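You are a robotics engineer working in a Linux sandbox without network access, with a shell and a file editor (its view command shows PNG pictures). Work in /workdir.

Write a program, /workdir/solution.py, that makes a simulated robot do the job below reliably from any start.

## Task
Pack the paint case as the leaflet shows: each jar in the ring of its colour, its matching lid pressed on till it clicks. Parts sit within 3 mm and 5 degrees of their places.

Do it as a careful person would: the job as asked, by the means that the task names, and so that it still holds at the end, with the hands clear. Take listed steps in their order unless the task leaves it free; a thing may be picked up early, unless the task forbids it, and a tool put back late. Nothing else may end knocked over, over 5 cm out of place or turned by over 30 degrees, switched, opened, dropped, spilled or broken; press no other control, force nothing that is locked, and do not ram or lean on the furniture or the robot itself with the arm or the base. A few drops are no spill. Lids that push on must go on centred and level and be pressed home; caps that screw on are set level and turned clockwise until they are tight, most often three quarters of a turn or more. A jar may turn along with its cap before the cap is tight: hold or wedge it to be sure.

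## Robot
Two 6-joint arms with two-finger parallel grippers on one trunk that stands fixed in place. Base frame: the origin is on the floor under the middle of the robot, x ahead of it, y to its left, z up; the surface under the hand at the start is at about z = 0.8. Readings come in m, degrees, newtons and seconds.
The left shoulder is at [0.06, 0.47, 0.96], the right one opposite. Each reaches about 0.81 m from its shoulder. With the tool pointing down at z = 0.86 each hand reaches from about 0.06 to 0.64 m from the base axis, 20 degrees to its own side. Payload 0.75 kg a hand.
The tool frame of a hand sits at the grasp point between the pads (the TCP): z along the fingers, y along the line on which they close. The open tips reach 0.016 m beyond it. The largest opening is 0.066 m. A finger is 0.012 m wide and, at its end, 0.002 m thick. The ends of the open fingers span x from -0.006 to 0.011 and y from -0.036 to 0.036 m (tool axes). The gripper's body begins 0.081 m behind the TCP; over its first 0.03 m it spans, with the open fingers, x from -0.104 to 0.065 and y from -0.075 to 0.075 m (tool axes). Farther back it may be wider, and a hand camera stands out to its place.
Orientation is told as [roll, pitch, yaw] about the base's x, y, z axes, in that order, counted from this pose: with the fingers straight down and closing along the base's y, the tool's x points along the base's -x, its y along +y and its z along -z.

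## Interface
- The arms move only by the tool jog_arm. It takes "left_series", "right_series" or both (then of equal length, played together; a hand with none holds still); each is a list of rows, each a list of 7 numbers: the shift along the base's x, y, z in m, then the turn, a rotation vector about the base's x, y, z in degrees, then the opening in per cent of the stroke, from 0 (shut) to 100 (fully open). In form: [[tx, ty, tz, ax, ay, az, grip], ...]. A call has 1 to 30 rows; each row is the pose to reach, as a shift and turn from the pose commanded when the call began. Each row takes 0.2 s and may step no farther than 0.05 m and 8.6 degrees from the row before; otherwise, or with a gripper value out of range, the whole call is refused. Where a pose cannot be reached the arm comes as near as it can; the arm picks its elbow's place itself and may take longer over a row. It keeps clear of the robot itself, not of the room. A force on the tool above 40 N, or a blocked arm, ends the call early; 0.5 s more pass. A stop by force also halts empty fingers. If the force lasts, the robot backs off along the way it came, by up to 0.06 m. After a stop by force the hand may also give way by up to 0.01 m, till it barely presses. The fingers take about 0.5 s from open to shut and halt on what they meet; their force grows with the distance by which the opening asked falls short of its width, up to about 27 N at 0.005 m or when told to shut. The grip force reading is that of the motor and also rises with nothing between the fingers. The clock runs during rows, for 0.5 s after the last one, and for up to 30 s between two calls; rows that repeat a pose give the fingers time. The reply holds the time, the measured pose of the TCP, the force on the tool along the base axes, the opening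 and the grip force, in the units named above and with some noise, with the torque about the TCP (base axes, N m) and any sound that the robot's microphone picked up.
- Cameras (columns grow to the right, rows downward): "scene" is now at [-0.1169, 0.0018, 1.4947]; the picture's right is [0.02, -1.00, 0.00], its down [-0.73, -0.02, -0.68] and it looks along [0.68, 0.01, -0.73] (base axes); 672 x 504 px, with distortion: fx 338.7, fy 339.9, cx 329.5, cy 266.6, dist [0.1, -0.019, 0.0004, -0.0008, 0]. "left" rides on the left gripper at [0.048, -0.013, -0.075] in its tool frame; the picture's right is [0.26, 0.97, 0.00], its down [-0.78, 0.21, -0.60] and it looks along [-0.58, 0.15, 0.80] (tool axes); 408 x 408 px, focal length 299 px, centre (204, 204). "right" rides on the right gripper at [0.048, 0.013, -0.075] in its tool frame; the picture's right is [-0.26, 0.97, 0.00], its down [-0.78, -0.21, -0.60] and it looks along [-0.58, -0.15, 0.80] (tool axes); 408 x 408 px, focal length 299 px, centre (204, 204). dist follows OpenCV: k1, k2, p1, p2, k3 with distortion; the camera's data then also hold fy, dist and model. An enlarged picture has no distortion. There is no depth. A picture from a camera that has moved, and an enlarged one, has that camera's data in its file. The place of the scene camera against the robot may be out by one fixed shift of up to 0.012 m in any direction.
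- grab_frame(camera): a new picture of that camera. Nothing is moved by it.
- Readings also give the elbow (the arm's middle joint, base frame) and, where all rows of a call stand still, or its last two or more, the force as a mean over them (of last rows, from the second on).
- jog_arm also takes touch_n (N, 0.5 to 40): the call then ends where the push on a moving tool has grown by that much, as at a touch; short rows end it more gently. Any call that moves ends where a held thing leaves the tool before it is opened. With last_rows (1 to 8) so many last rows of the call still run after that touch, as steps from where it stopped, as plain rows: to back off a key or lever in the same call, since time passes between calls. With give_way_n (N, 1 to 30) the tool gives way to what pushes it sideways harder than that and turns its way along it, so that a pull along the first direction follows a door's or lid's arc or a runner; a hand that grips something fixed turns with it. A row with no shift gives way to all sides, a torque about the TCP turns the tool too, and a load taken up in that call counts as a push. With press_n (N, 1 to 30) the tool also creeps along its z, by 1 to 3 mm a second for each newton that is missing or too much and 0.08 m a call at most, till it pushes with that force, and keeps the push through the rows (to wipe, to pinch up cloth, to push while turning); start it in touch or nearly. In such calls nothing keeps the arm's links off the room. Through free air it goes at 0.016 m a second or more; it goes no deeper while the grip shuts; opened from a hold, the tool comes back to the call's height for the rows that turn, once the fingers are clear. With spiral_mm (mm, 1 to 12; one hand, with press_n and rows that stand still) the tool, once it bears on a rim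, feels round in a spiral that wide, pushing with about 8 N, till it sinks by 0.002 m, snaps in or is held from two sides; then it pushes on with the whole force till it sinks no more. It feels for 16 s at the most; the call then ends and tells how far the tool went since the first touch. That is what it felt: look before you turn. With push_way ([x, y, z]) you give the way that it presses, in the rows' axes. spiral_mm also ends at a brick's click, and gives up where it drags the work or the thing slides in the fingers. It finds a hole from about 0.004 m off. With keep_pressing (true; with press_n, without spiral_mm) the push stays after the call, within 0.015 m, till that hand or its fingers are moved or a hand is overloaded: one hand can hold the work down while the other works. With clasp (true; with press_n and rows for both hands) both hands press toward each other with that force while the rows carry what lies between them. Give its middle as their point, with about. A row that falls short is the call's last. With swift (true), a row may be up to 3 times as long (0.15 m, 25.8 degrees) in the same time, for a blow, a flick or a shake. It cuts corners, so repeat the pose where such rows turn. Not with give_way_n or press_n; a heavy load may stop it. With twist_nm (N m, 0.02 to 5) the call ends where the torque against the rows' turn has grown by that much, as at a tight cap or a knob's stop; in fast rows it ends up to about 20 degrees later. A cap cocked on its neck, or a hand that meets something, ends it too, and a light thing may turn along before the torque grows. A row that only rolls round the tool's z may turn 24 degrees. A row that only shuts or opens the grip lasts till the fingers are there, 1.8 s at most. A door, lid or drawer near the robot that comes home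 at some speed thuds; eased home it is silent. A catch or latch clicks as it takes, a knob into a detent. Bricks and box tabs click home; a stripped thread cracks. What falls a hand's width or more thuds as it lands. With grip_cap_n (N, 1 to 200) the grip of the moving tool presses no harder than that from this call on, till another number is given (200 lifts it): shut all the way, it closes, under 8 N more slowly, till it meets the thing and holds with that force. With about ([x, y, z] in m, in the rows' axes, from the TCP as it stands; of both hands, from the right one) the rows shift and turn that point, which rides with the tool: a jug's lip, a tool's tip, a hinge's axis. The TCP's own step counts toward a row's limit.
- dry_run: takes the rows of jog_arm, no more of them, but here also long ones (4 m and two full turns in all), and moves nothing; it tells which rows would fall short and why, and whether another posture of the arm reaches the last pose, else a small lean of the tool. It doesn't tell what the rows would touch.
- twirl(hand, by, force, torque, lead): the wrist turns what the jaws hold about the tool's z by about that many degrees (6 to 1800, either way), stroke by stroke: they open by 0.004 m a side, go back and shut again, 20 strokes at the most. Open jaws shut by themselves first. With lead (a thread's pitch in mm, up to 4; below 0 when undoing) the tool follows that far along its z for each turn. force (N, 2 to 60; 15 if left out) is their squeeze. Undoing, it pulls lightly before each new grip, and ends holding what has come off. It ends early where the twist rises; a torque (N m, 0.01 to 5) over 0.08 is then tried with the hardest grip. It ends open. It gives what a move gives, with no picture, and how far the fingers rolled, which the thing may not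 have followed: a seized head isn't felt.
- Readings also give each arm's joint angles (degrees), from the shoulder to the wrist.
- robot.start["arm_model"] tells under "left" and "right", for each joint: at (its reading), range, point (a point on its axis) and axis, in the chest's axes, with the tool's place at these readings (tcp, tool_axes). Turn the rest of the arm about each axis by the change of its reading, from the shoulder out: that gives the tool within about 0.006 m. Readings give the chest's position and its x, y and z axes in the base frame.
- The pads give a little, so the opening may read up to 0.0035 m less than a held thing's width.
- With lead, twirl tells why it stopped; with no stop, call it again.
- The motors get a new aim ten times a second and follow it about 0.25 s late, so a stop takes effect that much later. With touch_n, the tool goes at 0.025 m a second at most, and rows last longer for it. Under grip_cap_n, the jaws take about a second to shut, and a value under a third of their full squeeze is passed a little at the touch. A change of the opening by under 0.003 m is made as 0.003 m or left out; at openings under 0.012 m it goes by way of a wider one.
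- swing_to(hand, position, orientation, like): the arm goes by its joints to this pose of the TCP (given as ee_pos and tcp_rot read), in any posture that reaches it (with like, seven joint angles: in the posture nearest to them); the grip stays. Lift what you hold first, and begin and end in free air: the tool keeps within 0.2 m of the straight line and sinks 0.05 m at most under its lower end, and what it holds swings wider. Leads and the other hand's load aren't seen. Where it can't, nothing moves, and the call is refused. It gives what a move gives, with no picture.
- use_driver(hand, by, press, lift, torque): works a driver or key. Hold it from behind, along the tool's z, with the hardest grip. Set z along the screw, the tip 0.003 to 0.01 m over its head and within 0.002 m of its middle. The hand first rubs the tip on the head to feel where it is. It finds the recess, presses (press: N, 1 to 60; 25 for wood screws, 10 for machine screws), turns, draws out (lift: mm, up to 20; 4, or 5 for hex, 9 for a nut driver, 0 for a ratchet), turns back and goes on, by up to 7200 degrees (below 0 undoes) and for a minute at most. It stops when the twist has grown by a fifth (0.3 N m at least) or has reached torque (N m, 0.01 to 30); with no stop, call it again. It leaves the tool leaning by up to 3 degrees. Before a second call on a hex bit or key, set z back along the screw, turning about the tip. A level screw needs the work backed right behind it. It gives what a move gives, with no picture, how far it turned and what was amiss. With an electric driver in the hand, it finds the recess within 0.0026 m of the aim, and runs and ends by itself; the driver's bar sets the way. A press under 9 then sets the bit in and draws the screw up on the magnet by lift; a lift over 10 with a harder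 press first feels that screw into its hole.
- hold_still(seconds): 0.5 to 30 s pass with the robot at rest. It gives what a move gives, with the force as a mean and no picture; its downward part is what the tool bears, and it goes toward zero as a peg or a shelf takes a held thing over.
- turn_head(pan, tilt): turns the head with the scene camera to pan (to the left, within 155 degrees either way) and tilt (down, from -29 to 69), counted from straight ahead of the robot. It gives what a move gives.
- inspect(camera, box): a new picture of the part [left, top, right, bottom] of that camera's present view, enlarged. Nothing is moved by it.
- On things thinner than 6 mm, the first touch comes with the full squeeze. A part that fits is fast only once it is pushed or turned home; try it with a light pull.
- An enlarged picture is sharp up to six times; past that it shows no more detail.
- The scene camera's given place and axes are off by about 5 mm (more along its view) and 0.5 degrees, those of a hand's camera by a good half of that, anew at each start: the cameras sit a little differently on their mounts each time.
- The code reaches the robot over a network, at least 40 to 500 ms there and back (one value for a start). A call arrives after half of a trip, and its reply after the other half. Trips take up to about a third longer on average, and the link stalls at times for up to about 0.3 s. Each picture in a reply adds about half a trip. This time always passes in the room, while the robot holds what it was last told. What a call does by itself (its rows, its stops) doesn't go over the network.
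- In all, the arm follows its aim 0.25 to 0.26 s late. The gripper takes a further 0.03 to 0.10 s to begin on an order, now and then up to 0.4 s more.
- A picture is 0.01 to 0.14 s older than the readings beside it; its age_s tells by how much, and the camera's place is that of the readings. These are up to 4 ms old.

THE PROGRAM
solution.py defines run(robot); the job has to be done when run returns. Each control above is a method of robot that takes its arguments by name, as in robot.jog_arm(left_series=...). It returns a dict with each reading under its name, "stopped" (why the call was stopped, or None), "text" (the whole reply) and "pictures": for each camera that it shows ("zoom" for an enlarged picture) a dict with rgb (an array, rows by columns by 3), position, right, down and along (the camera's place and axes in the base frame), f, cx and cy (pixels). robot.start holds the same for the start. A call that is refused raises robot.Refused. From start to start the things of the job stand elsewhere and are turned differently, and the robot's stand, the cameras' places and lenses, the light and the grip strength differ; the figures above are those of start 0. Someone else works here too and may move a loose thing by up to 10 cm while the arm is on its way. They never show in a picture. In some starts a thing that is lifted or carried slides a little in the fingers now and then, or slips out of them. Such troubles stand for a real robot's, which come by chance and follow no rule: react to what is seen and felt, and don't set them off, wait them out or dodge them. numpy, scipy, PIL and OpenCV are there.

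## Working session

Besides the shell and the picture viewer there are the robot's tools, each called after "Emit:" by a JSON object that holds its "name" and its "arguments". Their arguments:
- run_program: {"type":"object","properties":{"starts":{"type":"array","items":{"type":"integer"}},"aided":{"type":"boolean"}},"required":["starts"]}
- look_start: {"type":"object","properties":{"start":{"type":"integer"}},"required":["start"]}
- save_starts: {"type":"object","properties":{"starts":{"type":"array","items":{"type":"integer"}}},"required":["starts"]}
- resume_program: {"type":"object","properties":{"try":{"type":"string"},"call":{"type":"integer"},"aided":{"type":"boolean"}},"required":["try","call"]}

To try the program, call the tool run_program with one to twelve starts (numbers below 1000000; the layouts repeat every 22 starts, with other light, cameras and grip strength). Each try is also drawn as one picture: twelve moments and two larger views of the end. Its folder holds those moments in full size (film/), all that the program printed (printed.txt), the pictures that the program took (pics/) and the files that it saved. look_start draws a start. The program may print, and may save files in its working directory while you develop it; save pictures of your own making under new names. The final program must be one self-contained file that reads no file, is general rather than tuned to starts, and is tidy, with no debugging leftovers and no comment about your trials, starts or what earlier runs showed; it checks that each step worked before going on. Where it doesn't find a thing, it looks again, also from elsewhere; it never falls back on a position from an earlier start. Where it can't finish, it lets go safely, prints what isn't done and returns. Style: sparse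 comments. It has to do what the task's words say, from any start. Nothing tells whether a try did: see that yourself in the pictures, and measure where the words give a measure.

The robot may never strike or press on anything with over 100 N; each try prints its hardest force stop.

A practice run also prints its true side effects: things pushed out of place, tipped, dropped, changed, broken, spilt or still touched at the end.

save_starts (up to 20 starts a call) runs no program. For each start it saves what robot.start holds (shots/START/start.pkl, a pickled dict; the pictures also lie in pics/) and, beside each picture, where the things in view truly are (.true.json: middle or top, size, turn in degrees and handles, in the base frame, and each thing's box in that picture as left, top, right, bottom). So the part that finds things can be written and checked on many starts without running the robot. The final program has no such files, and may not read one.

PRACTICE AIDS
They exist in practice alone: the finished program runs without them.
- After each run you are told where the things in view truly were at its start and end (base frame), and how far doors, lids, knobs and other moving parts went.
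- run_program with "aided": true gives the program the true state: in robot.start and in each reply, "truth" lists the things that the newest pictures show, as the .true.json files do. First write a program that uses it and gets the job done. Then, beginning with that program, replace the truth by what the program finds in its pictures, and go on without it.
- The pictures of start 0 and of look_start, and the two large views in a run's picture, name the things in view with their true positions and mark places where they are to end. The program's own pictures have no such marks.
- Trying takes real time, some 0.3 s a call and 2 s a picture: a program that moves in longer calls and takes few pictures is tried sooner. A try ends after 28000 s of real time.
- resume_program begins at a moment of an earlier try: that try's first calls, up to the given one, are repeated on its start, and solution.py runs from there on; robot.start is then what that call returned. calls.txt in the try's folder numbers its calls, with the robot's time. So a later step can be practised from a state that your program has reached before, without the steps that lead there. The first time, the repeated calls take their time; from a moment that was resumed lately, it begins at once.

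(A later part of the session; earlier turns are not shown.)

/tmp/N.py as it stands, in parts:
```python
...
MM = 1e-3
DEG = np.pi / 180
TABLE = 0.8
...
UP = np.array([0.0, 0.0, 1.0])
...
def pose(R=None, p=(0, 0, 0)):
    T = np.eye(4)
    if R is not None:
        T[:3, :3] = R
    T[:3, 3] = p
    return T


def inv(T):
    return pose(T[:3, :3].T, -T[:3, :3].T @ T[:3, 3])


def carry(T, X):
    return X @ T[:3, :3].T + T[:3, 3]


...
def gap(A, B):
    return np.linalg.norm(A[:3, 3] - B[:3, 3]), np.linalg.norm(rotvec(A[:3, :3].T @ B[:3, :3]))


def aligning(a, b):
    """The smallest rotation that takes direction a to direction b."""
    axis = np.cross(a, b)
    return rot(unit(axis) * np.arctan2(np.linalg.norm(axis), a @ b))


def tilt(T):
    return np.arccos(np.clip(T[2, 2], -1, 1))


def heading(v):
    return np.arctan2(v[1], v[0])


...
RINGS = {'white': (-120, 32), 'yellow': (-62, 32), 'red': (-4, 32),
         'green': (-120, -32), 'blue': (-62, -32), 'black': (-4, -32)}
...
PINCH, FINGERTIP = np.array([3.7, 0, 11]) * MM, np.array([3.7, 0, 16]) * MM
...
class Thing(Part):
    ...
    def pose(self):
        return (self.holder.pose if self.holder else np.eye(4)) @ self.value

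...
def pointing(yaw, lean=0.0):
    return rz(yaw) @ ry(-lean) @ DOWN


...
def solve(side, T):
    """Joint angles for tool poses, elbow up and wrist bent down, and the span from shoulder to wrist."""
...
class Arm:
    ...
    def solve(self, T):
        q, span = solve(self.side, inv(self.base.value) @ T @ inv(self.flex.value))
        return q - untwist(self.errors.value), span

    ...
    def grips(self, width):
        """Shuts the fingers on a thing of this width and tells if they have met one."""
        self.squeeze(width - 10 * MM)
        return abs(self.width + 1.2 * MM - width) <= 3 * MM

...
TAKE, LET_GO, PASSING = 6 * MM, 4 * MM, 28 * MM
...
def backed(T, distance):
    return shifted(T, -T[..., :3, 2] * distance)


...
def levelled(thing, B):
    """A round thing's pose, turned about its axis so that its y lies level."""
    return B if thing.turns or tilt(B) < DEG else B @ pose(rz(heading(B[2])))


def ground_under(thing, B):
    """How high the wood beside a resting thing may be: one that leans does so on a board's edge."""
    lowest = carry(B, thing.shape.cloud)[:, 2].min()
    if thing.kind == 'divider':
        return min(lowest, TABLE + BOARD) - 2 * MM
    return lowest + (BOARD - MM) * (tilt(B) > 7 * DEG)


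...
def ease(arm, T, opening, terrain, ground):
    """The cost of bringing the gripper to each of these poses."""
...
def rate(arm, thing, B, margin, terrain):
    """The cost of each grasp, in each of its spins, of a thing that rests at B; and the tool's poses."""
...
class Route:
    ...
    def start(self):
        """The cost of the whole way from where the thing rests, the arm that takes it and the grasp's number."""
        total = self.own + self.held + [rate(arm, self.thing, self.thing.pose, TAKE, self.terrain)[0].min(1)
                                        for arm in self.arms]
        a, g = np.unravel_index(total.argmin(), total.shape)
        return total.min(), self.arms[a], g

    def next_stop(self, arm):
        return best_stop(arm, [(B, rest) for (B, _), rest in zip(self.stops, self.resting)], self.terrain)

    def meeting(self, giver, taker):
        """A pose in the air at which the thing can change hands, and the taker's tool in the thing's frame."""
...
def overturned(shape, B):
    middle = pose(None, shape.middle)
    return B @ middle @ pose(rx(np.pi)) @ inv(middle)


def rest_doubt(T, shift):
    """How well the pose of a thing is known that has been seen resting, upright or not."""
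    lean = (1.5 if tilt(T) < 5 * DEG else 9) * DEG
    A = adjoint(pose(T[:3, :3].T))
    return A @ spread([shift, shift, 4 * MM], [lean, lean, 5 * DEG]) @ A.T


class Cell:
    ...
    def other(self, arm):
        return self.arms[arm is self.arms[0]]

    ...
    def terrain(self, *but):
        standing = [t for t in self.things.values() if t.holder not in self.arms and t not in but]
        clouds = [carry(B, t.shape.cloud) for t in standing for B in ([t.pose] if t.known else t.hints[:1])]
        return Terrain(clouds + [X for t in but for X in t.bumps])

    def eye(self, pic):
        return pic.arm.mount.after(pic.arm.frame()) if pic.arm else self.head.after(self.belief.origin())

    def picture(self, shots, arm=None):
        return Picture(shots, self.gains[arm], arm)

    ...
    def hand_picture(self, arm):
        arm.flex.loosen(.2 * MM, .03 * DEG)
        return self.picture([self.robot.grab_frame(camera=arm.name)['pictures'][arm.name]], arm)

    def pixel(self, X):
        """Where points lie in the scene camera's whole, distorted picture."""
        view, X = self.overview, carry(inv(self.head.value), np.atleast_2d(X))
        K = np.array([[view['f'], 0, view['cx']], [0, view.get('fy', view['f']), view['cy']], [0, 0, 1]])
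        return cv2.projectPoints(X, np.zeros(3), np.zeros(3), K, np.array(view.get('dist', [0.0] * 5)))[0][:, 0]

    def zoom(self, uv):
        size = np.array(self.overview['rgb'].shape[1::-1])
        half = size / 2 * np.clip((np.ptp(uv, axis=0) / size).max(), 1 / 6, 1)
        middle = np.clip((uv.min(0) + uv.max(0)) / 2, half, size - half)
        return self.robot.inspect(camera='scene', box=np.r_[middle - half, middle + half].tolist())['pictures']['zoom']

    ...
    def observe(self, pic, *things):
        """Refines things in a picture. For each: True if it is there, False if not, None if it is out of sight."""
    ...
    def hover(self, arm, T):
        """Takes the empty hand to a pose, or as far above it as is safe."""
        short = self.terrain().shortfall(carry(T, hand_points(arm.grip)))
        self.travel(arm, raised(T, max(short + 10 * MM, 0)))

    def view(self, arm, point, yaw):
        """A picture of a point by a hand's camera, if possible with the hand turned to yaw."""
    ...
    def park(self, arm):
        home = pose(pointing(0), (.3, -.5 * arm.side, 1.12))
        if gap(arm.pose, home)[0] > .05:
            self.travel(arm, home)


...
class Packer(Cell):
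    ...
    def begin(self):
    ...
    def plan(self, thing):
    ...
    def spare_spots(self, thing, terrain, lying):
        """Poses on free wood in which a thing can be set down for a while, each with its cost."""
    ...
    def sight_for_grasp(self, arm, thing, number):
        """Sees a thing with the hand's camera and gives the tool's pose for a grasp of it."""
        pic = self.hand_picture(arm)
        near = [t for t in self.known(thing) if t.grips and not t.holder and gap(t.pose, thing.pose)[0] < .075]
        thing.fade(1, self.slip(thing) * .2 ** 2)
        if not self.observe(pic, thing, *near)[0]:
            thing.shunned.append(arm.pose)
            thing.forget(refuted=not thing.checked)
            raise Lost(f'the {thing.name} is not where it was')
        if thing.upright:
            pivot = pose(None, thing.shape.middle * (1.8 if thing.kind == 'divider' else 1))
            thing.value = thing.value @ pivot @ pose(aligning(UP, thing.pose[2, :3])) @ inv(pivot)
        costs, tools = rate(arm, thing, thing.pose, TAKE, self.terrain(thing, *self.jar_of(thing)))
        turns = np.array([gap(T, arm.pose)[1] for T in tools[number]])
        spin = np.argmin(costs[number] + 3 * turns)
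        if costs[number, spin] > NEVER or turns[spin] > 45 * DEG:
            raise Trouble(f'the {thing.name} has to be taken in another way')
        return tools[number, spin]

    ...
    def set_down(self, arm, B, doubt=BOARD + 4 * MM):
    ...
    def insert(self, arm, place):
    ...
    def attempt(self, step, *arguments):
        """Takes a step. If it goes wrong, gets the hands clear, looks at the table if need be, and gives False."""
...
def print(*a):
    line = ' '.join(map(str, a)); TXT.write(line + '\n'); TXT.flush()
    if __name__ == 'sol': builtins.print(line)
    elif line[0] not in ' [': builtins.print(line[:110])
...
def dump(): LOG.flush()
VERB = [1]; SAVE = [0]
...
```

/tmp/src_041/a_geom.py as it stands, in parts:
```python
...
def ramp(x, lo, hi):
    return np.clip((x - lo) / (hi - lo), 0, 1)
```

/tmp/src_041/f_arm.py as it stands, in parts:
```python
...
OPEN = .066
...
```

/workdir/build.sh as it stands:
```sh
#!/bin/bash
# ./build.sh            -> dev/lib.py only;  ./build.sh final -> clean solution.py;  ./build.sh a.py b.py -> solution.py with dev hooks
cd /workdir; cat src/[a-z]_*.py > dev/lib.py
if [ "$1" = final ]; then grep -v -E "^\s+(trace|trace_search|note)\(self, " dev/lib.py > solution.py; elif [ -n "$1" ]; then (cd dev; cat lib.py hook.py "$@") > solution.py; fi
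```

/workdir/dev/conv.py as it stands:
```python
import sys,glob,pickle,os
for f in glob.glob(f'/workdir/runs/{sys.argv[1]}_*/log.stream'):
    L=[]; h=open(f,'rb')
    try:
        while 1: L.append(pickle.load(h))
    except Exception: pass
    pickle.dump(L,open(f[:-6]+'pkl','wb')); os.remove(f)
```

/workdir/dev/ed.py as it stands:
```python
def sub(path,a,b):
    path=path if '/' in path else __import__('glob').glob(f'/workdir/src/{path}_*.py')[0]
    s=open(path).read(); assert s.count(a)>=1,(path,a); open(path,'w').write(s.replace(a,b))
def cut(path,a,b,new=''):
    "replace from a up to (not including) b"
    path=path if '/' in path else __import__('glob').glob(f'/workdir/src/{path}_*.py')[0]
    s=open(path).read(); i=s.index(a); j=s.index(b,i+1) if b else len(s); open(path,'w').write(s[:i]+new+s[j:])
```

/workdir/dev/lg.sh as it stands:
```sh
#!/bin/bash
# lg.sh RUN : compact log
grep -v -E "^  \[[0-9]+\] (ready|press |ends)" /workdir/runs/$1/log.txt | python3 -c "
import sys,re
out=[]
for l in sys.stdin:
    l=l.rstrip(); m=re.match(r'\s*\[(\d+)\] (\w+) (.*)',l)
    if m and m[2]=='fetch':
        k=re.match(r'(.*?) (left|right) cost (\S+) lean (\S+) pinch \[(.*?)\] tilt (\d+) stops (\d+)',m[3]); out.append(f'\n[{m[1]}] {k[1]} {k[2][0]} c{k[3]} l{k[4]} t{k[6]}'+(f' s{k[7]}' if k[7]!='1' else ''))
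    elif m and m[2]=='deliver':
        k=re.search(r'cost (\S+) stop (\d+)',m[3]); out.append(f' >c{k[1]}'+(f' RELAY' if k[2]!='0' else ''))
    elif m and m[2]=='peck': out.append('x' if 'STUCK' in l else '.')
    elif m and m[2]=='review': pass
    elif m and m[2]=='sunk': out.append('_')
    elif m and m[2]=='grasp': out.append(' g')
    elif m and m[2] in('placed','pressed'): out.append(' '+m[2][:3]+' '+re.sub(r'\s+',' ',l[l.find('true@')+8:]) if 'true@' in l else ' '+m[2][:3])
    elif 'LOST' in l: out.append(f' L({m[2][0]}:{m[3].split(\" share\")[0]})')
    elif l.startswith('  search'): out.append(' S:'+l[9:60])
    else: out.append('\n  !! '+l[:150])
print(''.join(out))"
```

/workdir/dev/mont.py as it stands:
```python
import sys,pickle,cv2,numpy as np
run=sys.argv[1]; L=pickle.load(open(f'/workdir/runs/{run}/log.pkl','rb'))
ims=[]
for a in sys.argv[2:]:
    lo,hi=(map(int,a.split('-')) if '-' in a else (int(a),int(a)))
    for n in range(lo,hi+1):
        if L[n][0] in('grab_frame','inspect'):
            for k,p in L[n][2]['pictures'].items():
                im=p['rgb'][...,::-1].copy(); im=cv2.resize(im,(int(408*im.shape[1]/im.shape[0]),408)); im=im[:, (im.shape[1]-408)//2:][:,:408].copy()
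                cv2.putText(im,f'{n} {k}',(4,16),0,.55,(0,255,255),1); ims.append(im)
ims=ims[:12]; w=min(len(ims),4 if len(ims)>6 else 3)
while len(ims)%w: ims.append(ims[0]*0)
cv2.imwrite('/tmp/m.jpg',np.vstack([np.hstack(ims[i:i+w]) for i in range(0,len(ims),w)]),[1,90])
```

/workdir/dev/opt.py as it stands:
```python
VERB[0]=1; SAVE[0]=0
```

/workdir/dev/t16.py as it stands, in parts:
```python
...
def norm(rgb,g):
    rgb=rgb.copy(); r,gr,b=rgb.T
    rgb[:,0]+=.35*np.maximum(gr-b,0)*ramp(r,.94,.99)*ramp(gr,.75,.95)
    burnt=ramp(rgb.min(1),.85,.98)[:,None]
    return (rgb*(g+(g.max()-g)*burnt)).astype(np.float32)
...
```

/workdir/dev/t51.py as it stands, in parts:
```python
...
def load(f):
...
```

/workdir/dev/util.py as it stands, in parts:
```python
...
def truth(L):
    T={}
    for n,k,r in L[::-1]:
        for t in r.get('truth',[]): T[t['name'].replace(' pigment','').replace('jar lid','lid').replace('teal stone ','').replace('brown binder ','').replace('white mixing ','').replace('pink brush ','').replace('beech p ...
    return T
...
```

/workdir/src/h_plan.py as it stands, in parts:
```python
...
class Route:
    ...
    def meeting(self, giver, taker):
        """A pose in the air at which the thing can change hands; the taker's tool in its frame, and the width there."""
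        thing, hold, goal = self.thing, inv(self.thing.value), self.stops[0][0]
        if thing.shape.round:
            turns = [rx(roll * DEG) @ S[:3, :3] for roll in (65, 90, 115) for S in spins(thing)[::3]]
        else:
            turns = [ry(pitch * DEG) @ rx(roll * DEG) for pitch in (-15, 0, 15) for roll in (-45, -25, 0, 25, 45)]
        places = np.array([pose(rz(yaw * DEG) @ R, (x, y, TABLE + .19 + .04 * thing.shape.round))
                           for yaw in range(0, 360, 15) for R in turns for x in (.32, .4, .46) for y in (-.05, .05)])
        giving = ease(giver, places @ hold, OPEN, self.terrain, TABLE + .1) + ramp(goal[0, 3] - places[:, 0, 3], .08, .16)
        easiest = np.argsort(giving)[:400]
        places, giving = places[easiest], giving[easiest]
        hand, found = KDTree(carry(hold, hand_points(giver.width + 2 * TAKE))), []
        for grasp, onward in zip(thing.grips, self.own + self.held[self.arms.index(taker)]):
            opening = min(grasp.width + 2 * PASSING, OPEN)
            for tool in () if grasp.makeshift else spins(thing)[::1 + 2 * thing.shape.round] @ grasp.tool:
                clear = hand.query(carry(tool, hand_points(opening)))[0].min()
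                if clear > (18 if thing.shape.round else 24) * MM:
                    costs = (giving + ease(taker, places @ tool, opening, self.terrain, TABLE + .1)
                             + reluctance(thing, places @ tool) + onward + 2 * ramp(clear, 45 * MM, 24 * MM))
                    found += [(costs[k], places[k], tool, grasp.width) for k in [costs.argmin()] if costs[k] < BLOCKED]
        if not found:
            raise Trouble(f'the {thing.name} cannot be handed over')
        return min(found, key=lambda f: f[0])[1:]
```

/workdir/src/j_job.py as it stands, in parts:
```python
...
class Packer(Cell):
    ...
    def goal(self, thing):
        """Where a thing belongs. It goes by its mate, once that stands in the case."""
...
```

```bash
cd /workdir; grep -n "def lid_shape" src/*; python3 - <<'E'
import sys; sys.path.insert(0,'/workdir/dev')
from ed import sub,cut
sub('c',"[(0, 0, c, 1, 0), (18.85, 0, c, .4, .5), (18.85, 11.6, c, 1, .1), (18, 12.6, top, 1, .65),\n                          (0, 12.6)]","[(0, 0, c, .3, 0), (16.5, 0, c, 1, .6), (18.85, 0, c, .4, .5), (18.85, 11.6, c, 1, .1),\n                          (18, 12.6, top, 1, .65), (0, 12.6)]")
E
./build.sh opt.py; cp solution.py /tmp/N.py; cat > dev/t58.py <<'E'
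"plan a turn-over offline: t58 SNAP"
import sys,os,time,numpy as np
sys.path.insert(0,'/workdir/dev')
from t51 import *
np.set_printoptions(precision=2,suppress=True,linewidth=170)
globals().update({k:g[k] for k in 'Route overturned rate TAKE PINCH spins hand_points chain'.split()})
for f in sys.argv[1:]:
    P,pic,thing,t=load(f); P.survey=lambda:None
    for name in ('red lid','white lid','blue jar','cup'):
        th=P.things[name]
        if not th.known: continue
        B0=th.value.copy(); th.value=overturned(th.shape,th.value)
        t0=time.time(); r=P.plan(th); cost,arm,n=r.start(); gr=th.grips[n]
        print(name,th.pose[:3,3],'cost',round(cost,1),arm.name,'lean',round(np.arccos(-gr.tool[2,2])/DEG),'by_hand',round(r.by_hand,1),len(r.stops),f'{time.time()-t0:.1f}s')
        costs,tools=rate(arm,th,th.pose,TAKE,r.terrain); T=tools[n,costs[n].argmin()]
        W=th.pose; th.holder=arm; th.value=inv(T)@W; arm.load=th; arm.width=gr.width-.001
        c,stop,spin=r.next_stop(arm); print('   next',round(c,1),stop, r.stops[stop][0][2,2])
        t0=time.time()
        try:
            B,tool,w=r.meeting(arm,P.other(arm)); G=B@inv(th.value); K=B@tool
            print('   meet',B[:3,3],'axis',B[:3,2],'giver z',G[:3,2],'y',G[:3,1],'q',arm.solve(G)[0]/DEG,'\n        taker z',K[:3,2],'y',K[:3,1],'q',P.other(arm).solve(K)[0]/DEG,'pinch',carry(tool,PINCH)*1e3,'lean',round(np.arccos(-tool[2,2])/DEG),f'{time.time()-t0:.1f}s')
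        except g['Trouble'] as e: print('  ',e)
        th.holder=None; th.value=B0; arm.load=None; arm.width=.066
E
cd dev; python3 t58.py /tmp/soap/2013_040_012.bin /tmp/soap/2015_040_012.bin
```

```text
src/c_models.py:69:def lid_shape(c):
```

```bash
cd /workdir/dev; python3 t58.py /tmp/soap/2005_040_024.bin /tmp/soap/2015_040_026.bin /tmp/soap/2020_040_024.bin
```

```text
red lid [0.43 0.31 0.82] cost 1010.1 left lean 48 by_hand 20.6 82 2.2s
   next 1.1 0 0.9999999374015708
   the red lid cannot be handed over
white lid [0.37 0.5  0.82] cost 1009.7 left lean 48 by_hand 20.2 73 2.0s
   next 1.1 0 0.9999999374015708
   the white lid cannot be handed over
blue jar [0.46 0.53 0.85] cost 14.2 left lean 140 by_hand 20.0 82 1.9s
   next 13.0 67 6.123233995736766e-17
   meet [ 0.4  -0.05  1.03] axis [ 0.5  -0.87  0.  ] giver z [ 0.1  -0.82 -0.56] y [ 0.75  0.43 -0.5 ] q [ 47.33  28.84  70.21  45.88  41.4  -26.95] 
        taker z [-0.1   0.82 -0.56] y [0.75 0.43 0.5 ] q [31.28 19.52 85.64 54.98 62.23 50.25] pinch [ 0.  0. 27.] lean 40 0.9s
cup [ 0.34 -0.36  0.86] cost 9.7 right lean 140 by_hand 20.2 28 0.6s
   next 8.7 14 6.123233995736766e-17
   meet [0.4  0.05 1.03] axis [0.26 0.97 0.  ] giver z [ 0.25  0.73 -0.64] y [-0.96  0.26 -0.09] q [ 53.51  27.    69.45  18.95  36.79 -39.5 ] 
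        taker z [-0.22 -0.82 -0.53] y [-0.97  0.26 -0.  ] q [26.39 22.16 83.09 58.91 73.06 79.74] pinch [ 0. -0. 48.] lean 32 1.1s
red lid [0.47 0.2  0.82] cost 1010.0 left lean 48 by_hand 20.6 37 0.9s
   next 1.1 0 0.9999999131110027
   the red lid cannot be handed over
white lid [0.38 0.46 0.82] cost 21.0 left lean 164 by_hand 20.4 28 0.8s
   next 1013.5 0 0.9999999131110027
   meet [0.4  0.05 1.03] axis [-0.45 -0.78 -0.42] giver z [-0.21 -0.81 -0.55] y [-0.32  0.59 -0.74] q [33.33 24.94 77.72 57.35 68.67 22.94] 
        taker z [ 0.19  0.97 -0.18] y [ 0.86 -0.25 -0.45] q [ 44.8   22.21  98.28 118.41  37.46  82.39] pinch [0. 0. 8.] lean 40 0.8s
blue jar [0.45 0.44 0.85] cost 15.8 left lean 140 by_hand 20.2 37 0.9s
   next 14.3 31 6.123233995736766e-17
   meet [ 0.4  -0.05  1.03] axis [ 0.5  -0.87  0.  ] giver z [ 0.13 -0.81 -0.57] y [ 0.77  0.44 -0.46] q [ 48.23  28.81  69.53  42.65  41.37 -26.25] 
        taker z [-0.19  0.87 -0.46] y [0.75 0.43 0.5 ] q [26.11 21.35 86.6  68.97 69.6  48.86] pinch [ 0.  0. 31.] lean 32 0.9s
cup [ 0.34 -0.46  0.86] cost 9.2 right lean 140 by_hand 20.0 28 0.7s
   next 8.4 5 6.123233995736766e-17
   meet [0.4  0.05 1.03] axis [0.26 0.97 0.  ] giver z [ 0.2   0.74 -0.64] y [-0.97  0.26  0.01] q [ 49.79  25.91  70.54  31.66  40.16 -35.94] 
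        taker z [-0.2  -0.74 -0.64] y [-0.97  0.26 -0.  ] q [28.8  21.99 78.44 49.48 74.09 87.11] pinch [ 0.  0. 48.] lean 40 1.1s
red lid [0.38 0.2  0.82] cost 21.0 left lean 156 by_hand 20.5 19 0.7s
   next 1011.9 0 0.9999999866426306
   meet [0.46 0.05 1.03] axis [-0.45 -0.78 -0.42] giver z [-0.12 -0.74 -0.66] y [-0.51  0.62 -0.6 ] q [33.08 29.91 64.58 46.49 70.18 46.73] 
        taker z [ 0.25  0.97 -0.06] y [ 0.86 -0.25 -0.45] q [ 42.6   30.48  89.87 123.63  43.35  72.75] pinch [-0. -0.  8.] lean 32 0.9s
white lid [0.32 0.46 0.82] cost 1009.8 left lean 48 by_hand 20.2 19 0.7s
   next 1.2 0 0.9999999866426306
   the white lid cannot be handed over
blue jar [0.38 0.46 0.85] cost 12.8 left lean 140 by_hand 20.0 28 1.0s
   next 11.5 3 6.123233995736766e-17
   meet [ 0.32 -0.05  1.03] axis [ 0.5  -0.87  0.  ] giver z [ 0.62 -0.53 -0.58] y [0.79 0.45 0.42] q [ 73.03  17.5   86.37 -47.07  35.99  26.33] 
        taker z [-0.65  0.6  -0.46] y [ 0.75  0.43 -0.5 ] q [ 32.94  29.15  73.88  58.98  98.55 106.17] pinch [ 0.  0. 31.] lean 32 0.9s
cup [ 0.31 -0.38  0.86] cost 10.2 right lean 140 by_hand 20.0 19 0.4s
   next 8.9 4 6.123233995736766e-17
   meet [0.4  0.05 1.03] axis [0.5  0.87 0.  ] giver z [ 0.25  0.74 -0.62] y [-0.84  0.48  0.25] q [ 52.12  25.41  72.27  26.19  37.51 -16.51] 
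        taker z [-0.42 -0.73 -0.53] y [-0.87  0.5  -0.  ] q [26.93 31.35 67.4  57.18 89.07 77.74] pinch [ 0.  0. 48.] lean 32 1.1s
```

```bash
cd /workdir; python3 - <<'E'
import sys; sys.path.insert(0,'/workdir/dev')
from ed import sub,cut
sub('a','''def heading(v):''','''def slant(T):
    """The tilt of an axis, whichever end is up."""
    return min(tilt(T), np.pi - tilt(T))


def heading(v):''')
sub('h',"if thing.turns or tilt(B) < DEG else","if thing.turns or slant(B) < DEG else")
sub('h',"(tilt(B) > 7 * DEG)","(slant(B) > 7 * DEG)")
sub('i',"(1.5 if tilt(T) < 5 * DEG else 9)","(1.5 if slant(T) < 5 * DEG else 9)")
sub('j','''        if thing.upright:
            pivot = pose(None, thing.shape.middle * (1.8 if thing.kind == 'divider' else 1))
            thing.value = thing.value @ pivot @ pose(aligning(UP, thing.pose[2, :3])) @ inv(pivot)
''','''        if thing.upright or slant(thing.pose) < 6 * DEG:
            pivot, up = pose(None, thing.shape.middle * (1.8 if thing.kind == 'divider' else 1)), thing.pose[2, :3]
            thing.value = thing.value @ pivot @ pose(aligning(UP * np.sign(up[2]), up)) @ inv(pivot)
''')
E
cat > dev/flip.py <<'E'
VERB[0]=1; SAVE[0]=0
DATA = open('data.bin', 'wb')
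def record(P, pic, thing, tag):
    if not P.observe(pic, thing)[0]: print('  not seen', thing.name, tag)
    back = inv(P.eye(pic)[0]); t = P.robot.truth.get(thing.name, {})
    pickle.dump(dict(shots=pic.shots, gain=P.gains[pic.arm], T=back @ thing.pose, eye=inv(back), name=thing.name, tag=tag, tilt=t.get('tilt'), n=P.robot.n,
        hand=(back @ pic.arm.pose, pic.arm.width) if pic.arm else None), DATA); DATA.flush()
def shoot(P, thing, rng, tag):
    xy = thing.pose[:2, 3]; arm = P.arms[int(xy[1] < 0)]
    for a in P.arms: P.park(a)
    c = carry(thing.pose, thing.shape.middle)
    uv = P.pixel(c)[0]; record(P, P.picture([P.zoom(np.array([uv - [83, 30], uv + [83, 30]]))]), thing, tag + ' map')
    for k in range(2): record(P, P.view(arm, c + np.r_[rng.uniform(-.04, .04, 2), 0], rng.uniform(-90, 90) * DEG), thing, tag + ' far')
    for k in range(3):
        Ts = np.array([pose(R, c - R @ PINCH) for R in (pointing(rng.uniform(-3, 3), rng.uniform(-40, 40) * DEG) for _ in range(30))])
        cost = ease(arm, backed(Ts, .03), .05, P.terrain(thing), TABLE); ok = np.flatnonzero(cost < 4)
        if len(ok):
            arm.grip = .05; P.hover(arm, backed(Ts[ok[0]], (60, 35, 60)[k] * MM)); record(P, P.hand_picture(arm), thing, tag + ' near')
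def work(self):
    self.begin()
    rng = np.random.default_rng(int(abs(self.case.pose[0, 3]) * 1e6))
    names = [c + ' lid' for c in rng.permutation(list(RINGS))[:4]] + [rng.choice(list(RINGS)) + ' jar', 'cup']
    for name in names:
        thing = self.things[name]
        if not thing.known or not thing.upright: continue
        shoot(self, thing, rng, 'up')
        if thing.kind == 'lid':
            thing.value = overturned(thing.shape, thing.value); thing.checked = True
        spots = self.spare_spots(thing, self.terrain(thing), False)
        B0 = thing.pose; spots.sort(key=lambda s: s[1] + 8 * np.linalg.norm((s[0] - B0)[:2, 3]))
        target = spots[0][0] if thing.kind == 'lid' else overturned(thing.shape, spots[0][0])
        self.goal = lambda t: target; self.jar_of = lambda t: []
        self.insert = lambda arm, place: self.set_down(arm, place())
        for _ in range(12):
            if thing.holder in self.arms: self.attempt(self.deliver, thing.holder)
            elif not thing.known: self.attempt(self.seek, thing)
            elif gap(thing.pose, target)[0] < .02 and abs(tilt(thing.pose) - tilt(target)) < .3: break
            else: self.attempt(self.fetch, thing)
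        if thing.holder in self.arms: return
        print('FLIPPED', name, self.robot.truth[name]['tilt'], self.robot.n)
        if thing.known:
            if thing.kind == 'lid': thing.value = overturned(thing.shape, thing.value)
            shoot(self, thing, rng, 'down')
Packer.work = work
Packer.undone = lambda s: []
E
./build.sh flip.py; cp solution.py /tmp/N.py; cd dev; python3 t58.py /tmp/soap/2005_040_024.bin /tmp/soap/2020_040_024.bin | grep -A3 lid | grep -v jar
```

```text
red lid [0.43 0.31 0.82] cost 20.7 left lean 180 by_hand 20.6 82 2.2s
   next 1015.9 0 0.9999999374015708
   meet [ 0.46 -0.05  1.03] axis [ 0.   -0.91 -0.42] giver z [ 0.   -0.91 -0.42] y [ 0.77  0.27 -0.58] q [ 39.6   39.22  58.35  62.32  51.68 -42.09] 
        taker z [ 0.32  0.93 -0.18] y [ 0.87 -0.21  0.45] q [ 33.78  19.05 103.94 110.01  41.61  21.03] pinch [0. 0. 8.] lean 40 0.8s
white lid [0.37 0.5  0.82] cost 20.2 left lean 180 by_hand 20.2 73 2.0s
   next 1015.9 0 0.9999999374015708
   meet [ 0.46 -0.05  1.03] axis [ 0.   -0.91 -0.42] giver z [-0.   -0.91 -0.42] y [ 0.73  0.29 -0.62] q [ 39.58  39.24  58.33  62.33  51.69 -38.93] 
        taker z [ 0.32  0.93 -0.18] y [ 0.87 -0.21  0.45] q [ 33.78  19.05 103.94 110.01  41.61  21.03] pinch [0. 0. 8.] lean 40 0.9s
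--
red lid [0.38 0.2  0.82] cost 21.0 left lean 156 by_hand 20.5 19 0.7s
   next 1011.9 0 0.9999999866426306
   meet [0.46 0.05 1.03] axis [-0.45 -0.78 -0.42] giver z [-0.12 -0.74 -0.66] y [-0.51  0.62 -0.6 ] q [33.08 29.91 64.58 46.49 70.18 46.73] 
        taker z [ 0.25  0.97 -0.06] y [ 0.86 -0.25 -0.45] q [ 42.6   30.48  89.87 123.63  43.35  72.75] pinch [-0. -0.  8.] lean 32 0.9s
white lid [0.32 0.46 0.82] cost 20.3 left lean 180 by_hand 20.2 19 0.7s
   next 1015.3 0 0.9999999866426306
   meet [ 0.32 -0.05  1.03] axis [-0.45 -0.78 -0.42] giver z [-0.45 -0.78 -0.42] y [-0.3   0.58 -0.75] q [46.2  32.41 70.18 66.94 71.35 25.49] 
        taker z [ 0.19  0.97 -0.18] y [ 0.86 -0.25 -0.45] q [ 44.66   2.62 127.79 123.85  44.89  67.28] pinch [0. 0. 8.] lean 40 0.8s
```

Emit:
{"name": "run_program", "arguments": {"starts": [2029,2030,2031], "aided": true}}

```text
start 2029: the program crashed; ended at 440 s after 201 calls; force stops 0; side effects: none; picture: runs/042_start2029/film.png
truly, at the start (base frame, m): beech paint case middle [0.45, 0.058, 0.817], turned -96.0 degrees; white pigment jar middle [0.42, 0.434, 0.831], turned -90.0 degrees; yellow pigment jar middle [0.49, 0.362, 0.831], turned -90.0 degrees; red pigment jar middle [0.539, 0.546, 0.827], turned 118.0 degrees; green pigment jar middle [0.49, 0.29, 0.831], turned -90.0 degrees; blue pigment jar middle [0.441, 0.493, 0.831], turned 20.0 degrees; black pigment jar middle [0.521, 0.426, 0.831], turned 171.0 degrees; pale divider middle [0.436, -0.231, 0.828], turned -90.0 degrees; dark divider middle [0.486, -0.231, 0.828], turned -90.0 degrees; teal stone muller middle [0.502, -0.385, 0.844], turned 135.0 degrees; brown binder bottle middle [0.341, -0.165, 0.851], turned 175.0 degrees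; white mixing cup middle [0.355, -0.386, 0.836], turned 107.0 degrees; pink brush soap middle [0.394, -0.238, 0.837], turned -179.0 degrees; white jar lid middle [0.321, 0.543, 0.811], turned 171.0 degrees; yellow jar lid middle [0.331, 0.369, 0.814], turned -156.0 degrees; red jar lid middle [0.42, 0.29, 0.814], turned -90.0 degrees
truly, at the end (base frame, m): beech paint case middle [0.45, 0.058, 0.817], turned -96.0 degrees; white pigment jar middle [0.42, 0.435, 0.831], turned -90.0 degrees; yellow pigment jar middle [0.474, 0.425, 0.831], turned -88.0 degrees; red pigment jar middle [0.539, 0.546, 0.827], turned 118.0 degrees; green pigment jar middle [0.49, 0.291, 0.831], turned -90.0 degrees; blue pigment jar middle [0.441, 0.494, 0.831], turned 20.0 degrees; black pigment jar middle [0.521, 0.427, 0.831], turned 171.0 degrees; pale divider middle [0.436, -0.231, 0.828], turned -90.0 degrees; dark divider middle [0.486, -0.231, 0.828], turned -90.0 degrees; teal stone muller middle [0.502, -0.385, 0.844], turned 135.0 degrees; brown binder bottle middle [0.341, -0.165, 0.851], turned 175.0 degrees; white mixing cup middle [0.355, -0.386, 0.836], turned 107.0 degrees; pink brush soap middle [0.394, -0.238, 0.837], turned -179.0 degrees; white jar lid middle [0.321, 0.543, 0.812], turned 172.0 degrees; yellow jar lid middle [0.331, 0.37, 0.814], turned -156.0 degrees; red jar lid middle [0.328, 0.212, 0.806], turned -105.0 degrees
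FLIPPED red lid 180 87
the right camera does not show the green lid
the right camera does not show the green lid
END calls 201 t=471 clock=440 260092
Traceback (most recent call last):
  File "solution.py", line 2396, in run
    try: _run(R)
         ~~~~^^^
  File "solution.py", line 2314, in run
    step()
    ~~~~^^
  File "solution.py", line 2437, in work
    print('FLIPPED', name, self.robot.truth[name]['tilt'], self.robot.n)
                           ~~~~~~~~~~~~~~~~^^^^^^
KeyError: 'green lid'

start 2030: the program crashed; ended at 250 s after 119 calls; force stops 0; side effects: none; picture: runs/042_start2030/film.png
truly, at the start (base frame, m): beech paint case middle [0.38, 0.01, 0.817], turned -90.0 degrees; white pigment jar middle [0.37, 0.384, 0.831], turned -90.0 degrees; yellow pigment jar middle [0.44, 0.312, 0.831], turned -90.0 degrees; red pigment jar middle [0.463, 0.51, 0.827], turned -144.0 degrees; green pigment jar middle [0.49, 0.424, 0.827], turned -78.0 degrees; blue pigment jar middle [0.342, 0.461, 0.831], turned -49.0 degrees; black pigment jar middle [0.43, 0.41, 0.831], turned -5.0 degrees; pale divider middle [0.4, -0.275, 0.828], turned -90.0 degrees; dark divider middle [0.45, -0.275, 0.828], turned -90.0 degrees; teal stone muller middle [0.438, -0.403, 0.844], turned 67.0 degrees; brown binder bottle middle [0.33, -0.198, 0.851], turned 144.0 degrees; white mixing cup middle [0.3, -0.432, 0.836], turned -67.0 degrees; pink brush soap middle [0.307, -0.299, 0.837], turned 11.0 degrees; white jar lid middle [0.264, 0.452, 0.813], turned 54.0 degrees; yellow jar lid middle [0.293, 0.323, 0.814], turned 106.0 degrees; red jar lid middle [0.311, 0.217, 0.814], turned 81.0 degrees
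truly, at the end (base frame, m): beech paint case middle [0.38, 0.01, 0.817], turned -90.0 degrees; white pigment jar middle [0.37, 0.384, 0.831], turned -90.0 degrees; yellow pigment jar middle [0.44, 0.312, 0.831], turned -90.0 degrees; red pigment jar middle [0.463, 0.51, 0.827], turned -144.0 degrees; green pigment jar middle [0.49, 0.424, 0.827], turned -78.0 degrees; blue pigment jar middle [0.342, 0.461, 0.831], turned -49.0 degrees; black pigment jar middle [0.43, 0.41, 0.831], turned -5.0 degrees; pale divider middle [0.4, -0.275, 0.828], turned -90.0 degrees; dark divider middle [0.45, -0.275, 0.828], turned -90.0 degrees; teal stone muller middle [0.438, -0.403, 0.844], turned 67.0 degrees; brown binder bottle middle [0.33, -0.198, 0.851], turned 144.0 degrees; white mixing cup middle [0.3, -0.432, 0.836], turned -67.0 degrees; pink brush soap middle [0.307, -0.299, 0.837], turned 11.0 degrees; white jar lid middle [0.264, 0.452, 0.813], turned 54.0 degrees; yellow jar lid middle [0.293, 0.323, 0.814], turned 106.0 degrees; red jar lid middle [0.311, 0.217, 0.814], turned 81.0 degrees
the right camera does not show the black lid
END calls 119 t=274 clock=250 263140
Traceback (most recent call last):
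  File "solution.py", line 2396, in run
    try: _run(R)
         ~~~~^^^
  File "solution.py", line 2314, in run
    step()
    ~~~~^^
  File "solution.py", line 2437, in work
    print('FLIPPED', name, self.robot.truth[name]['tilt'], self.robot.n)
                           ~~~~~~~~~~~~~~~~^^^^^^
KeyError: 'black lid'

start 2031: the program crashed; ended at 425 s after 196 calls; force stops 0; side effects: none; picture: runs/042_start2031/film.png
truly, at the start (base frame, m): beech paint case middle [0.409, 0.054, 0.817], turned -82.0 degrees; white pigment jar middle [0.37, 0.434, 0.831], turned -90.0 degrees; yellow pigment jar middle [0.471, 0.354, 0.831], turned 161.0 degrees; red pigment jar middle [0.431, 0.522, 0.831], turned -128.0 degrees; green pigment jar middle [0.513, 0.277, 0.818], turned 94.0 degrees; blue pigment jar middle [0.337, 0.526, 0.831], turned -68.0 degrees; black pigment jar middle [0.466, 0.414, 0.831], turned 8.0 degrees; pale divider middle [0.4, -0.225, 0.828], turned -90.0 degrees; dark divider middle [0.45, -0.225, 0.828], turned -90.0 degrees; teal stone muller middle [0.388, -0.4, 0.841], turned -124.0 degrees; brown binder bottle middle [0.351, -0.176, 0.851], turned -1.0 degrees; white mixing cup middle [0.282, -0.355, 0.836], turned -109.0 degrees; pink brush soap middle [0.288, -0.249, 0.837], turned 142.0 degrees; white jar lid middle [0.267, 0.538, 0.812], turned 76.0 degrees; yellow jar lid middle [0.3, 0.362, 0.814], turned -90.0 degrees; red jar lid middle [0.37, 0.29, 0.814], turned -90.0 degrees
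truly, at the end (base frame, m): beech paint case middle [0.409, 0.054, 0.817], turned -82.0 degrees; white pigment jar middle [0.37, 0.434, 0.831], turned -90.0 degrees; yellow pigment jar middle [0.471, 0.354, 0.831], turned 161.0 degrees; red pigment jar middle [0.431, 0.522, 0.831], turned -128.0 degrees; green pigment jar middle [0.513, 0.277, 0.818], turned 94.0 degrees; blue pigment jar middle [0.337, 0.525, 0.831], turned -68.0 degrees; black pigment jar middle [0.466, 0.414, 0.831], turned 8.0 degrees; pale divider middle [0.4, -0.225, 0.828], turned -90.0 degrees; dark divider middle [0.45, -0.225, 0.828], turned -90.0 degrees; teal stone muller middle [0.388, -0.4, 0.841], turned -124.0 degrees; brown binder bottle middle [0.351, -0.176, 0.851], turned -1.0 degrees; white mixing cup middle [0.282, -0.355, 0.836], turned -109.0 degrees; pink brush soap middle [0.288, -0.249, 0.837], turned 142.0 degrees; white jar lid middle [0.267, 0.538, 0.812], turned 75.0 degrees; yellow jar lid middle [0.435, 0.3, 0.814], turned -178.0 degrees; red jar lid middle [0.37, 0.29, 0.814], turned -90.0 degrees
the yellow lid is not where it was
FLIPPED yellow lid 0 85
the right camera does not show the green lid
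END calls 196 t=432 clock=424 279220
Traceback (most recent call last):
  File "solution.py", line 2396, in run
    try: _run(R)
         ~~~~^^^
  File "solution.py", line 2314, in run
    step()
    ~~~~^^
  File "solution.py", line 2437, in work
    print('FLIPPED', name, self.robot.truth[name]['tilt'], self.robot.n)
                           ~~~~~~~~~~~~~~~~^^^^^^
KeyError: 'green lid'
```

```bash
cd /workdir; python3 dev/conv.py 042; for s in 2029 2030 2031; do echo == $s; dev/lg.sh 042_start$s | grep -v -E "swing|foot" | cut -c1-210 | tail -45; done
```

```text
== 2029
 S:l red jar [(0.68, 17, (535, 550)), (0.68, 17, (535, S:l white lid [(0.67, 19, (324, 546)), (0.67, 18, (32 S:l black lid [(0.68, 7, (398, 553)), (0.68, 7, (398,
[49] red lid l c20.3 l180 t180 s73 g >c1014.2
  !!   [61] meeting red lid left at [0.46 0.05 1.03] up [ 0.23 -0.88 -0.42] long [0.89 0.02 0.45] giver z [ 0.22 -0.87 -0.44] taker z [ 0.13  0.94 -0.3 ] p
  !! FLIPPED red lid 180 87
[123] green lid l c20.3 l180 t179 s82 g
  !!   [135] meeting green lid left at [ 0.46 -0.05  1.03] up [ 0.   -0.91 -0.42] long [ 0.87 -0.21  0.45] giver z [-0.   -0.91 -0.42] taker z [ 0.26  0.96 L(r:green lid)
  !! the right camera does not show the green lid >c1014.4
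  !!   [141] meeting green lid left at [ 0.32 -0.05  1.03] up [ 0.78 -0.45 -0.42] long [-0.62 -0.64 -0.45] giver z [ 0.78 -0.45 -0.42] taker z [-0.7   0.71 L(r:green lid)
  !! the right camera does not show the green lid >c1014.4
  !!   [148] meeting green lid left at [0.32 0.05 1.03] up [-0.23 -0.88 -0.42] long [ 0.89 -0.02 -0.45] giver z [-0.23 -0.88 -0.42] taker z [-0.01  1.   -0 >c3.8 RELAY_
[176] green lid l c0.2 l0 t2 g >c0.0_
  !! END calls 201 t=471 clock=440 260092
== 2030
 S:l red jar [(0.69, 17, (470, 509)), (0.69, 16, (470, S:l green jar [(0.67, 16, (491, 429)), (0.66, 16, (49 S:l blue lid [(0.68, 20, (450, 198)), (0.68, 20, (450 S:l white lid [(0.71, 27, (272, 451)), (0.71, 2
[51] black lid l c20.3 l180 t179 s46 g
  !!   [63] meeting black lid left at [ 0.32 -0.05  1.03] up [ 0.78 -0.45 -0.42] long [-0.62 -0.64 -0.45] giver z [ 0.75 -0.46 -0.47] taker z [-0.7   0.71  L(r:black lid)
  !! the right camera does not show the black lid >c1013.9
  !!   [70] meeting black lid left at [ 0.32 -0.05  1.03] up [ 0.88 -0.23 -0.42] long [-0.43 -0.78 -0.45] giver z [ 0.85 -0.25 -0.47] taker z [-0.86  0.51 
[97] black lid l c0.2 l0 t2 g >c0.0_
  !! END calls 119 t=274 clock=250 263140
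== 2031
 S:r muller [(0.74, 19, (393, -391)), (0.74, 19, (393, S:l green jar [(0.65, 90, (499, 280)), (0.65, 90, (49 S:l white lid [(0.61, 2, (281, 545)), (0.58, 1, (280, S:l black lid [(0.58, 27, (273, 431)), (0.58, 2
  !!   not seen yellow lid up near L(l:yellow lid)
  !!   not seen yellow lid up near L(l:yellow lid)
  !!   not seen yellow lid up near
[53] yellow lid l c20.2 l180 t175 s73 L(l:yellow lid)
  !! the yellow lid is not where it was S:s yellow lid [(0.81, 4, (326, 441)), (0.8, 4, (324,
[65] yellow lid l c0.5 l0 t4 g >c0.1
  !! FLIPPED yellow lid 0 85
[122] green lid l c20.3 l180 t179 s73 g
  !!   [134] meeting green lid left at [ 0.46 -0.05  1.03] up [ 0.   -0.91 -0.42] long [ 0.87 -0.21  0.45] giver z [ 0.   -0.91 -0.42] taker z [ 0.26  0.96 L(r:green lid)
  !! the right camera does not show the green lid >c1014.4
  !!   [144] meeting green lid left at [0.32 0.05 1.03] up [-0.23 -0.88 -0.42] long [ 0.89 -0.02 -0.45] giver z [-0.24 -0.87 -0.42] taker z [-0.01  1.   -0 >c3.8 RELAY_
[173] green lid l c0.2 l0 t1 g >c0.0_
  !! END calls 196 t=432 clock=424 279220
```

```bash
cd /workdir; grep -E "LOST|meeting" runs/042_start2029/log.txt runs/042_start2030/log.txt runs/042_start2031/log.txt | cut -d: -f2- | cut -c1-250; python3 dev/mont.py 042_start2029 63-72 136-156
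```

```text
  [61] meeting red lid left at [0.46 0.05 1.03] up [ 0.23 -0.88 -0.42] long [0.89 0.02 0.45] giver z [ 0.22 -0.87 -0.44] taker z [ 0.13  0.94 -0.3 ] pinch [0. 0. 8.]
  [135] meeting green lid left at [ 0.46 -0.05  1.03] up [ 0.   -0.91 -0.42] long [ 0.87 -0.21  0.45] giver z [-0.   -0.91 -0.42] taker z [ 0.26  0.96 -0.06] pinch [0. 0. 8.]
   [138] right green lid share 0.48 paint 0.14 d [-3.87 -0.36  1.43] [-0.61 -0.51 -0.09] mah 1.5 LOST [ 86.64 104.06 136.79   0.47   0.66   0.79   0.06   0.11   0.48]
  [141] meeting green lid left at [ 0.32 -0.05  1.03] up [ 0.78 -0.45 -0.42] long [-0.62 -0.64 -0.45] giver z [ 0.78 -0.45 -0.42] taker z [-0.7   0.71 -0.06] pinch [0. 0. 8.]
   [145] right green lid share 0.48 paint 0.15 d [ 1.56  4.05 -3.7 ] [-0.38  0.19 -0.17] mah 2.4 LOST [ 83.31 108.25 139.22   0.41   0.63   0.75   0.06   0.14   0.33]
  [148] meeting green lid left at [0.32 0.05 1.03] up [-0.23 -0.88 -0.42] long [ 0.89 -0.02 -0.45] giver z [-0.23 -0.88 -0.42] taker z [-0.01  1.   -0.06] pinch [0. 0. 8.]
  [63] meeting black lid left at [ 0.32 -0.05  1.03] up [ 0.78 -0.45 -0.42] long [-0.62 -0.64 -0.45] giver z [ 0.75 -0.46 -0.47] taker z [-0.7   0.71 -0.06] pinch [0. 0. 8.]
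   [67] right black lid share 0.55 paint 0.26 d [ 3.64 -3.3  -2.12] [-0.44  0.8   0.14] mah 2.4 LOST [ 21.61  28.35 213.71   0.11   0.51   0.72   0.02   0.09   0.18]
  [70] meeting black lid left at [ 0.32 -0.05  1.03] up [ 0.88 -0.23 -0.42] long [-0.43 -0.78 -0.45] giver z [ 0.85 -0.25 -0.47] taker z [-0.86  0.51 -0.06] pinch [0. 0. 8.]
   [39] left yellow lid share 0.03 paint 0.08 d [-0.86  0.82 -0.56] [-0.02  0.16  0.14] mah 0.9 LOST [35.85 36.73 37.74  0.31  0.33  0.37  0.42  0.61  0.67]
   [42] left yellow lid share 0.02 paint 0.07 d [ 0.55 -0.01  0.04] [ 0.   -0.04 -0.03] mah 0.4 LOST [36.44 37.34 38.85  0.3   0.33  0.35  0.55  0.63  0.71]
   [44] left yellow lid share 0.03 paint 0.03 d [-2.11 -1.65 -0.46] [-0.06  0.31  0.03] mah 1.5 LOST [38.3  38.94 39.54  0.29  0.3   0.32  0.73  0.76  0.78]
   [55] left yellow lid share 0.04 paint 0.00 d [ 2.18 -2.19 -0.03] [0.19 0.32 0.  ] mah 1.3 LOST [36.35 37.44 38.63  0.31  0.34  0.37  0.54  0.64  0.74]
  [134] meeting green lid left at [ 0.46 -0.05  1.03] up [ 0.   -0.91 -0.42] long [ 0.87 -0.21  0.45] giver z [ 0.   -0.91 -0.42] taker z [ 0.26  0.96 -0.06] pinch [0. 0. 8.]
   [141] right green lid share 0.48 paint 0.19 d [0.3 0.5 0.4] [-0.12  0.12  0.04] mah 1.2 LOST [ 84.8  113.17 136.32   0.47   0.66   0.8    0.03   0.08   0.5 ]
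  [144] meeting green lid left at [0.32 0.05 1.03] up [-0.23 -0.88 -0.42] long [ 0.89 -0.02 -0.45] giver z [-0.24 -0.87 -0.42] taker z [-0.01  1.   -0.06] pinch [0. 0. 8.]
```

View /tmp/m.jpg

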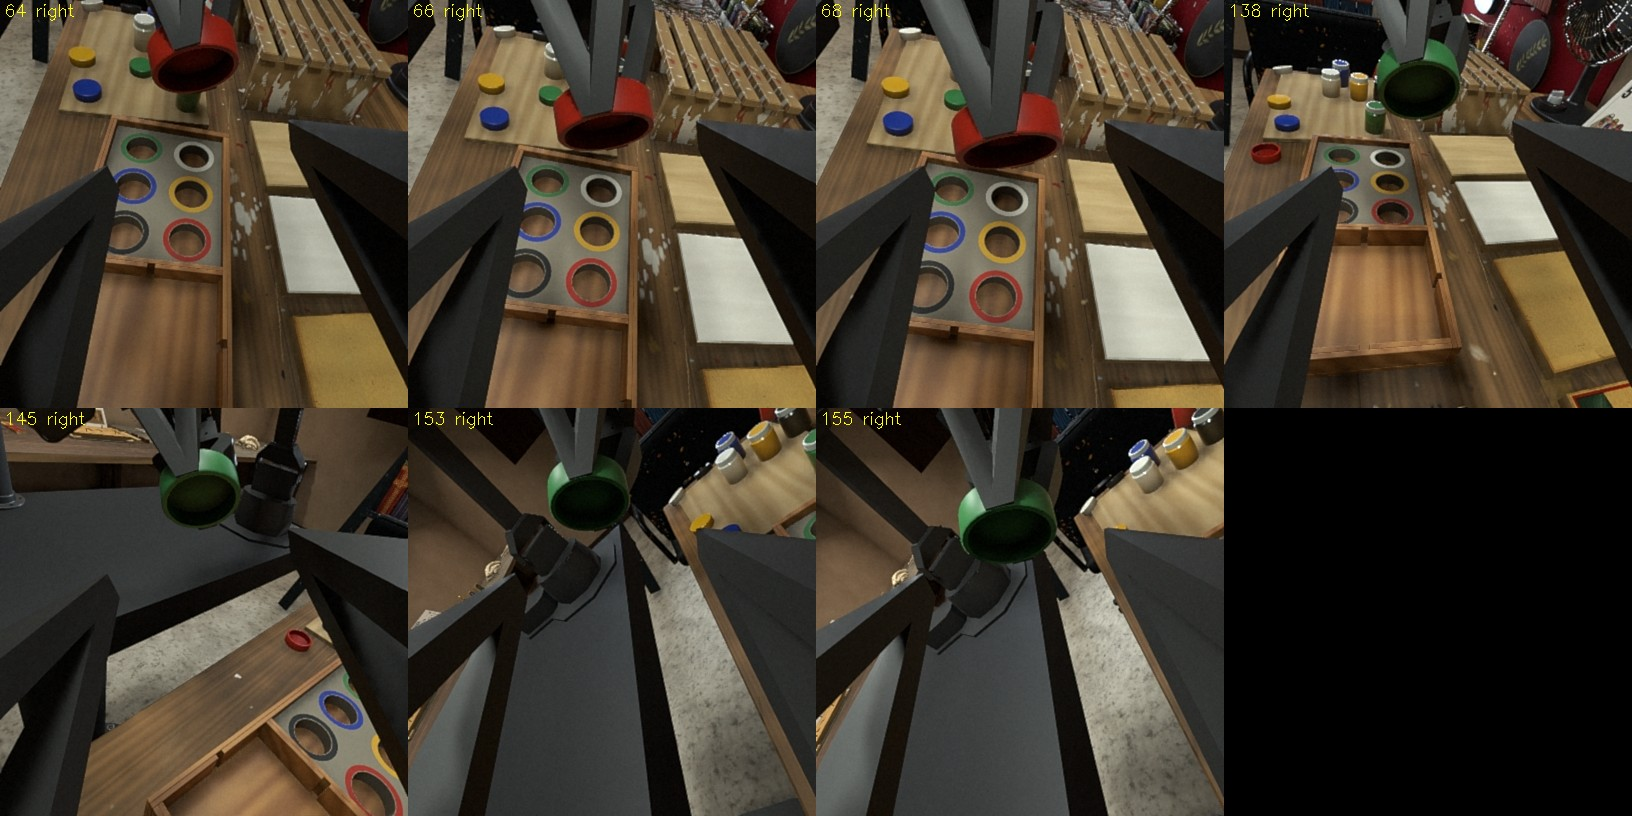

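```bash
cd /workdir; python3 - <<'E'
import sys; sys.path.insert(0,'/workdir/dev')
from ed import sub,cut
sub('c',"[(0, 0, c, .3, 0), (16.5, 0, c, 1, .6),","[(0, 0, 'any', 0, 0), (16.5, 0, c, 1, .6),")
sub('h','''        giving = ease(giver, places @ hold, OPEN, self.terrain, TABLE + .1) + ramp(goal[0, 3] - places[:, 0, 3], .08, .16)
''','''        giving = ease(giver, places @ hold, OPEN, self.terrain, TABLE + .1)
        giving += 3 * ramp(goal[0, 3] - places[:, 0, 3], .05, .2)  # over the table, in case it slips
''')
p='/workdir/dev/flip.py'
sub(p,'''        if thing.kind == 'lid':
            thing.value = overturned(thing.shape, thing.value); thing.checked = True
''','''        if not thing.known: continue
        thing.grips = thing.grips[::-1]
        for g in thing.grips: g.makeshift = not g.makeshift
''')
sub(p,"spots[0][0] if thing.kind == 'lid' else overturned","overturned")
sub(p,"8 * np.linalg.norm((s[0] - B0)[:2, 3]))","8 * np.linalg.norm((s[0] - B0)[:2, 3]) + 10 * abs(s[0][0, 3] - self.case.pose[0, 3]))")
sub(p,"self.robot.truth[name]['tilt']","self.robot.truth.get(name, {}).get('tilt'), round(tilt(thing.pose) / DEG)")
sub(p,"            if thing.kind == 'lid': thing.value = overturned(thing.shape, thing.value)\n","")
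sub(p,"tilt=t.get('tilt'),","tilt=t.get('tilt'), believed=tilt(thing.pose) / DEG,")
sub(p,"    if not P.observe(pic, thing)[0]: print('  not seen', thing.name, tag)\n","    if not P.observe(pic, thing)[0]: print('  not seen', thing.name, tag); tag += ' unseen'\n")
E
./build.sh flip.py
```

```text
(no output)
```

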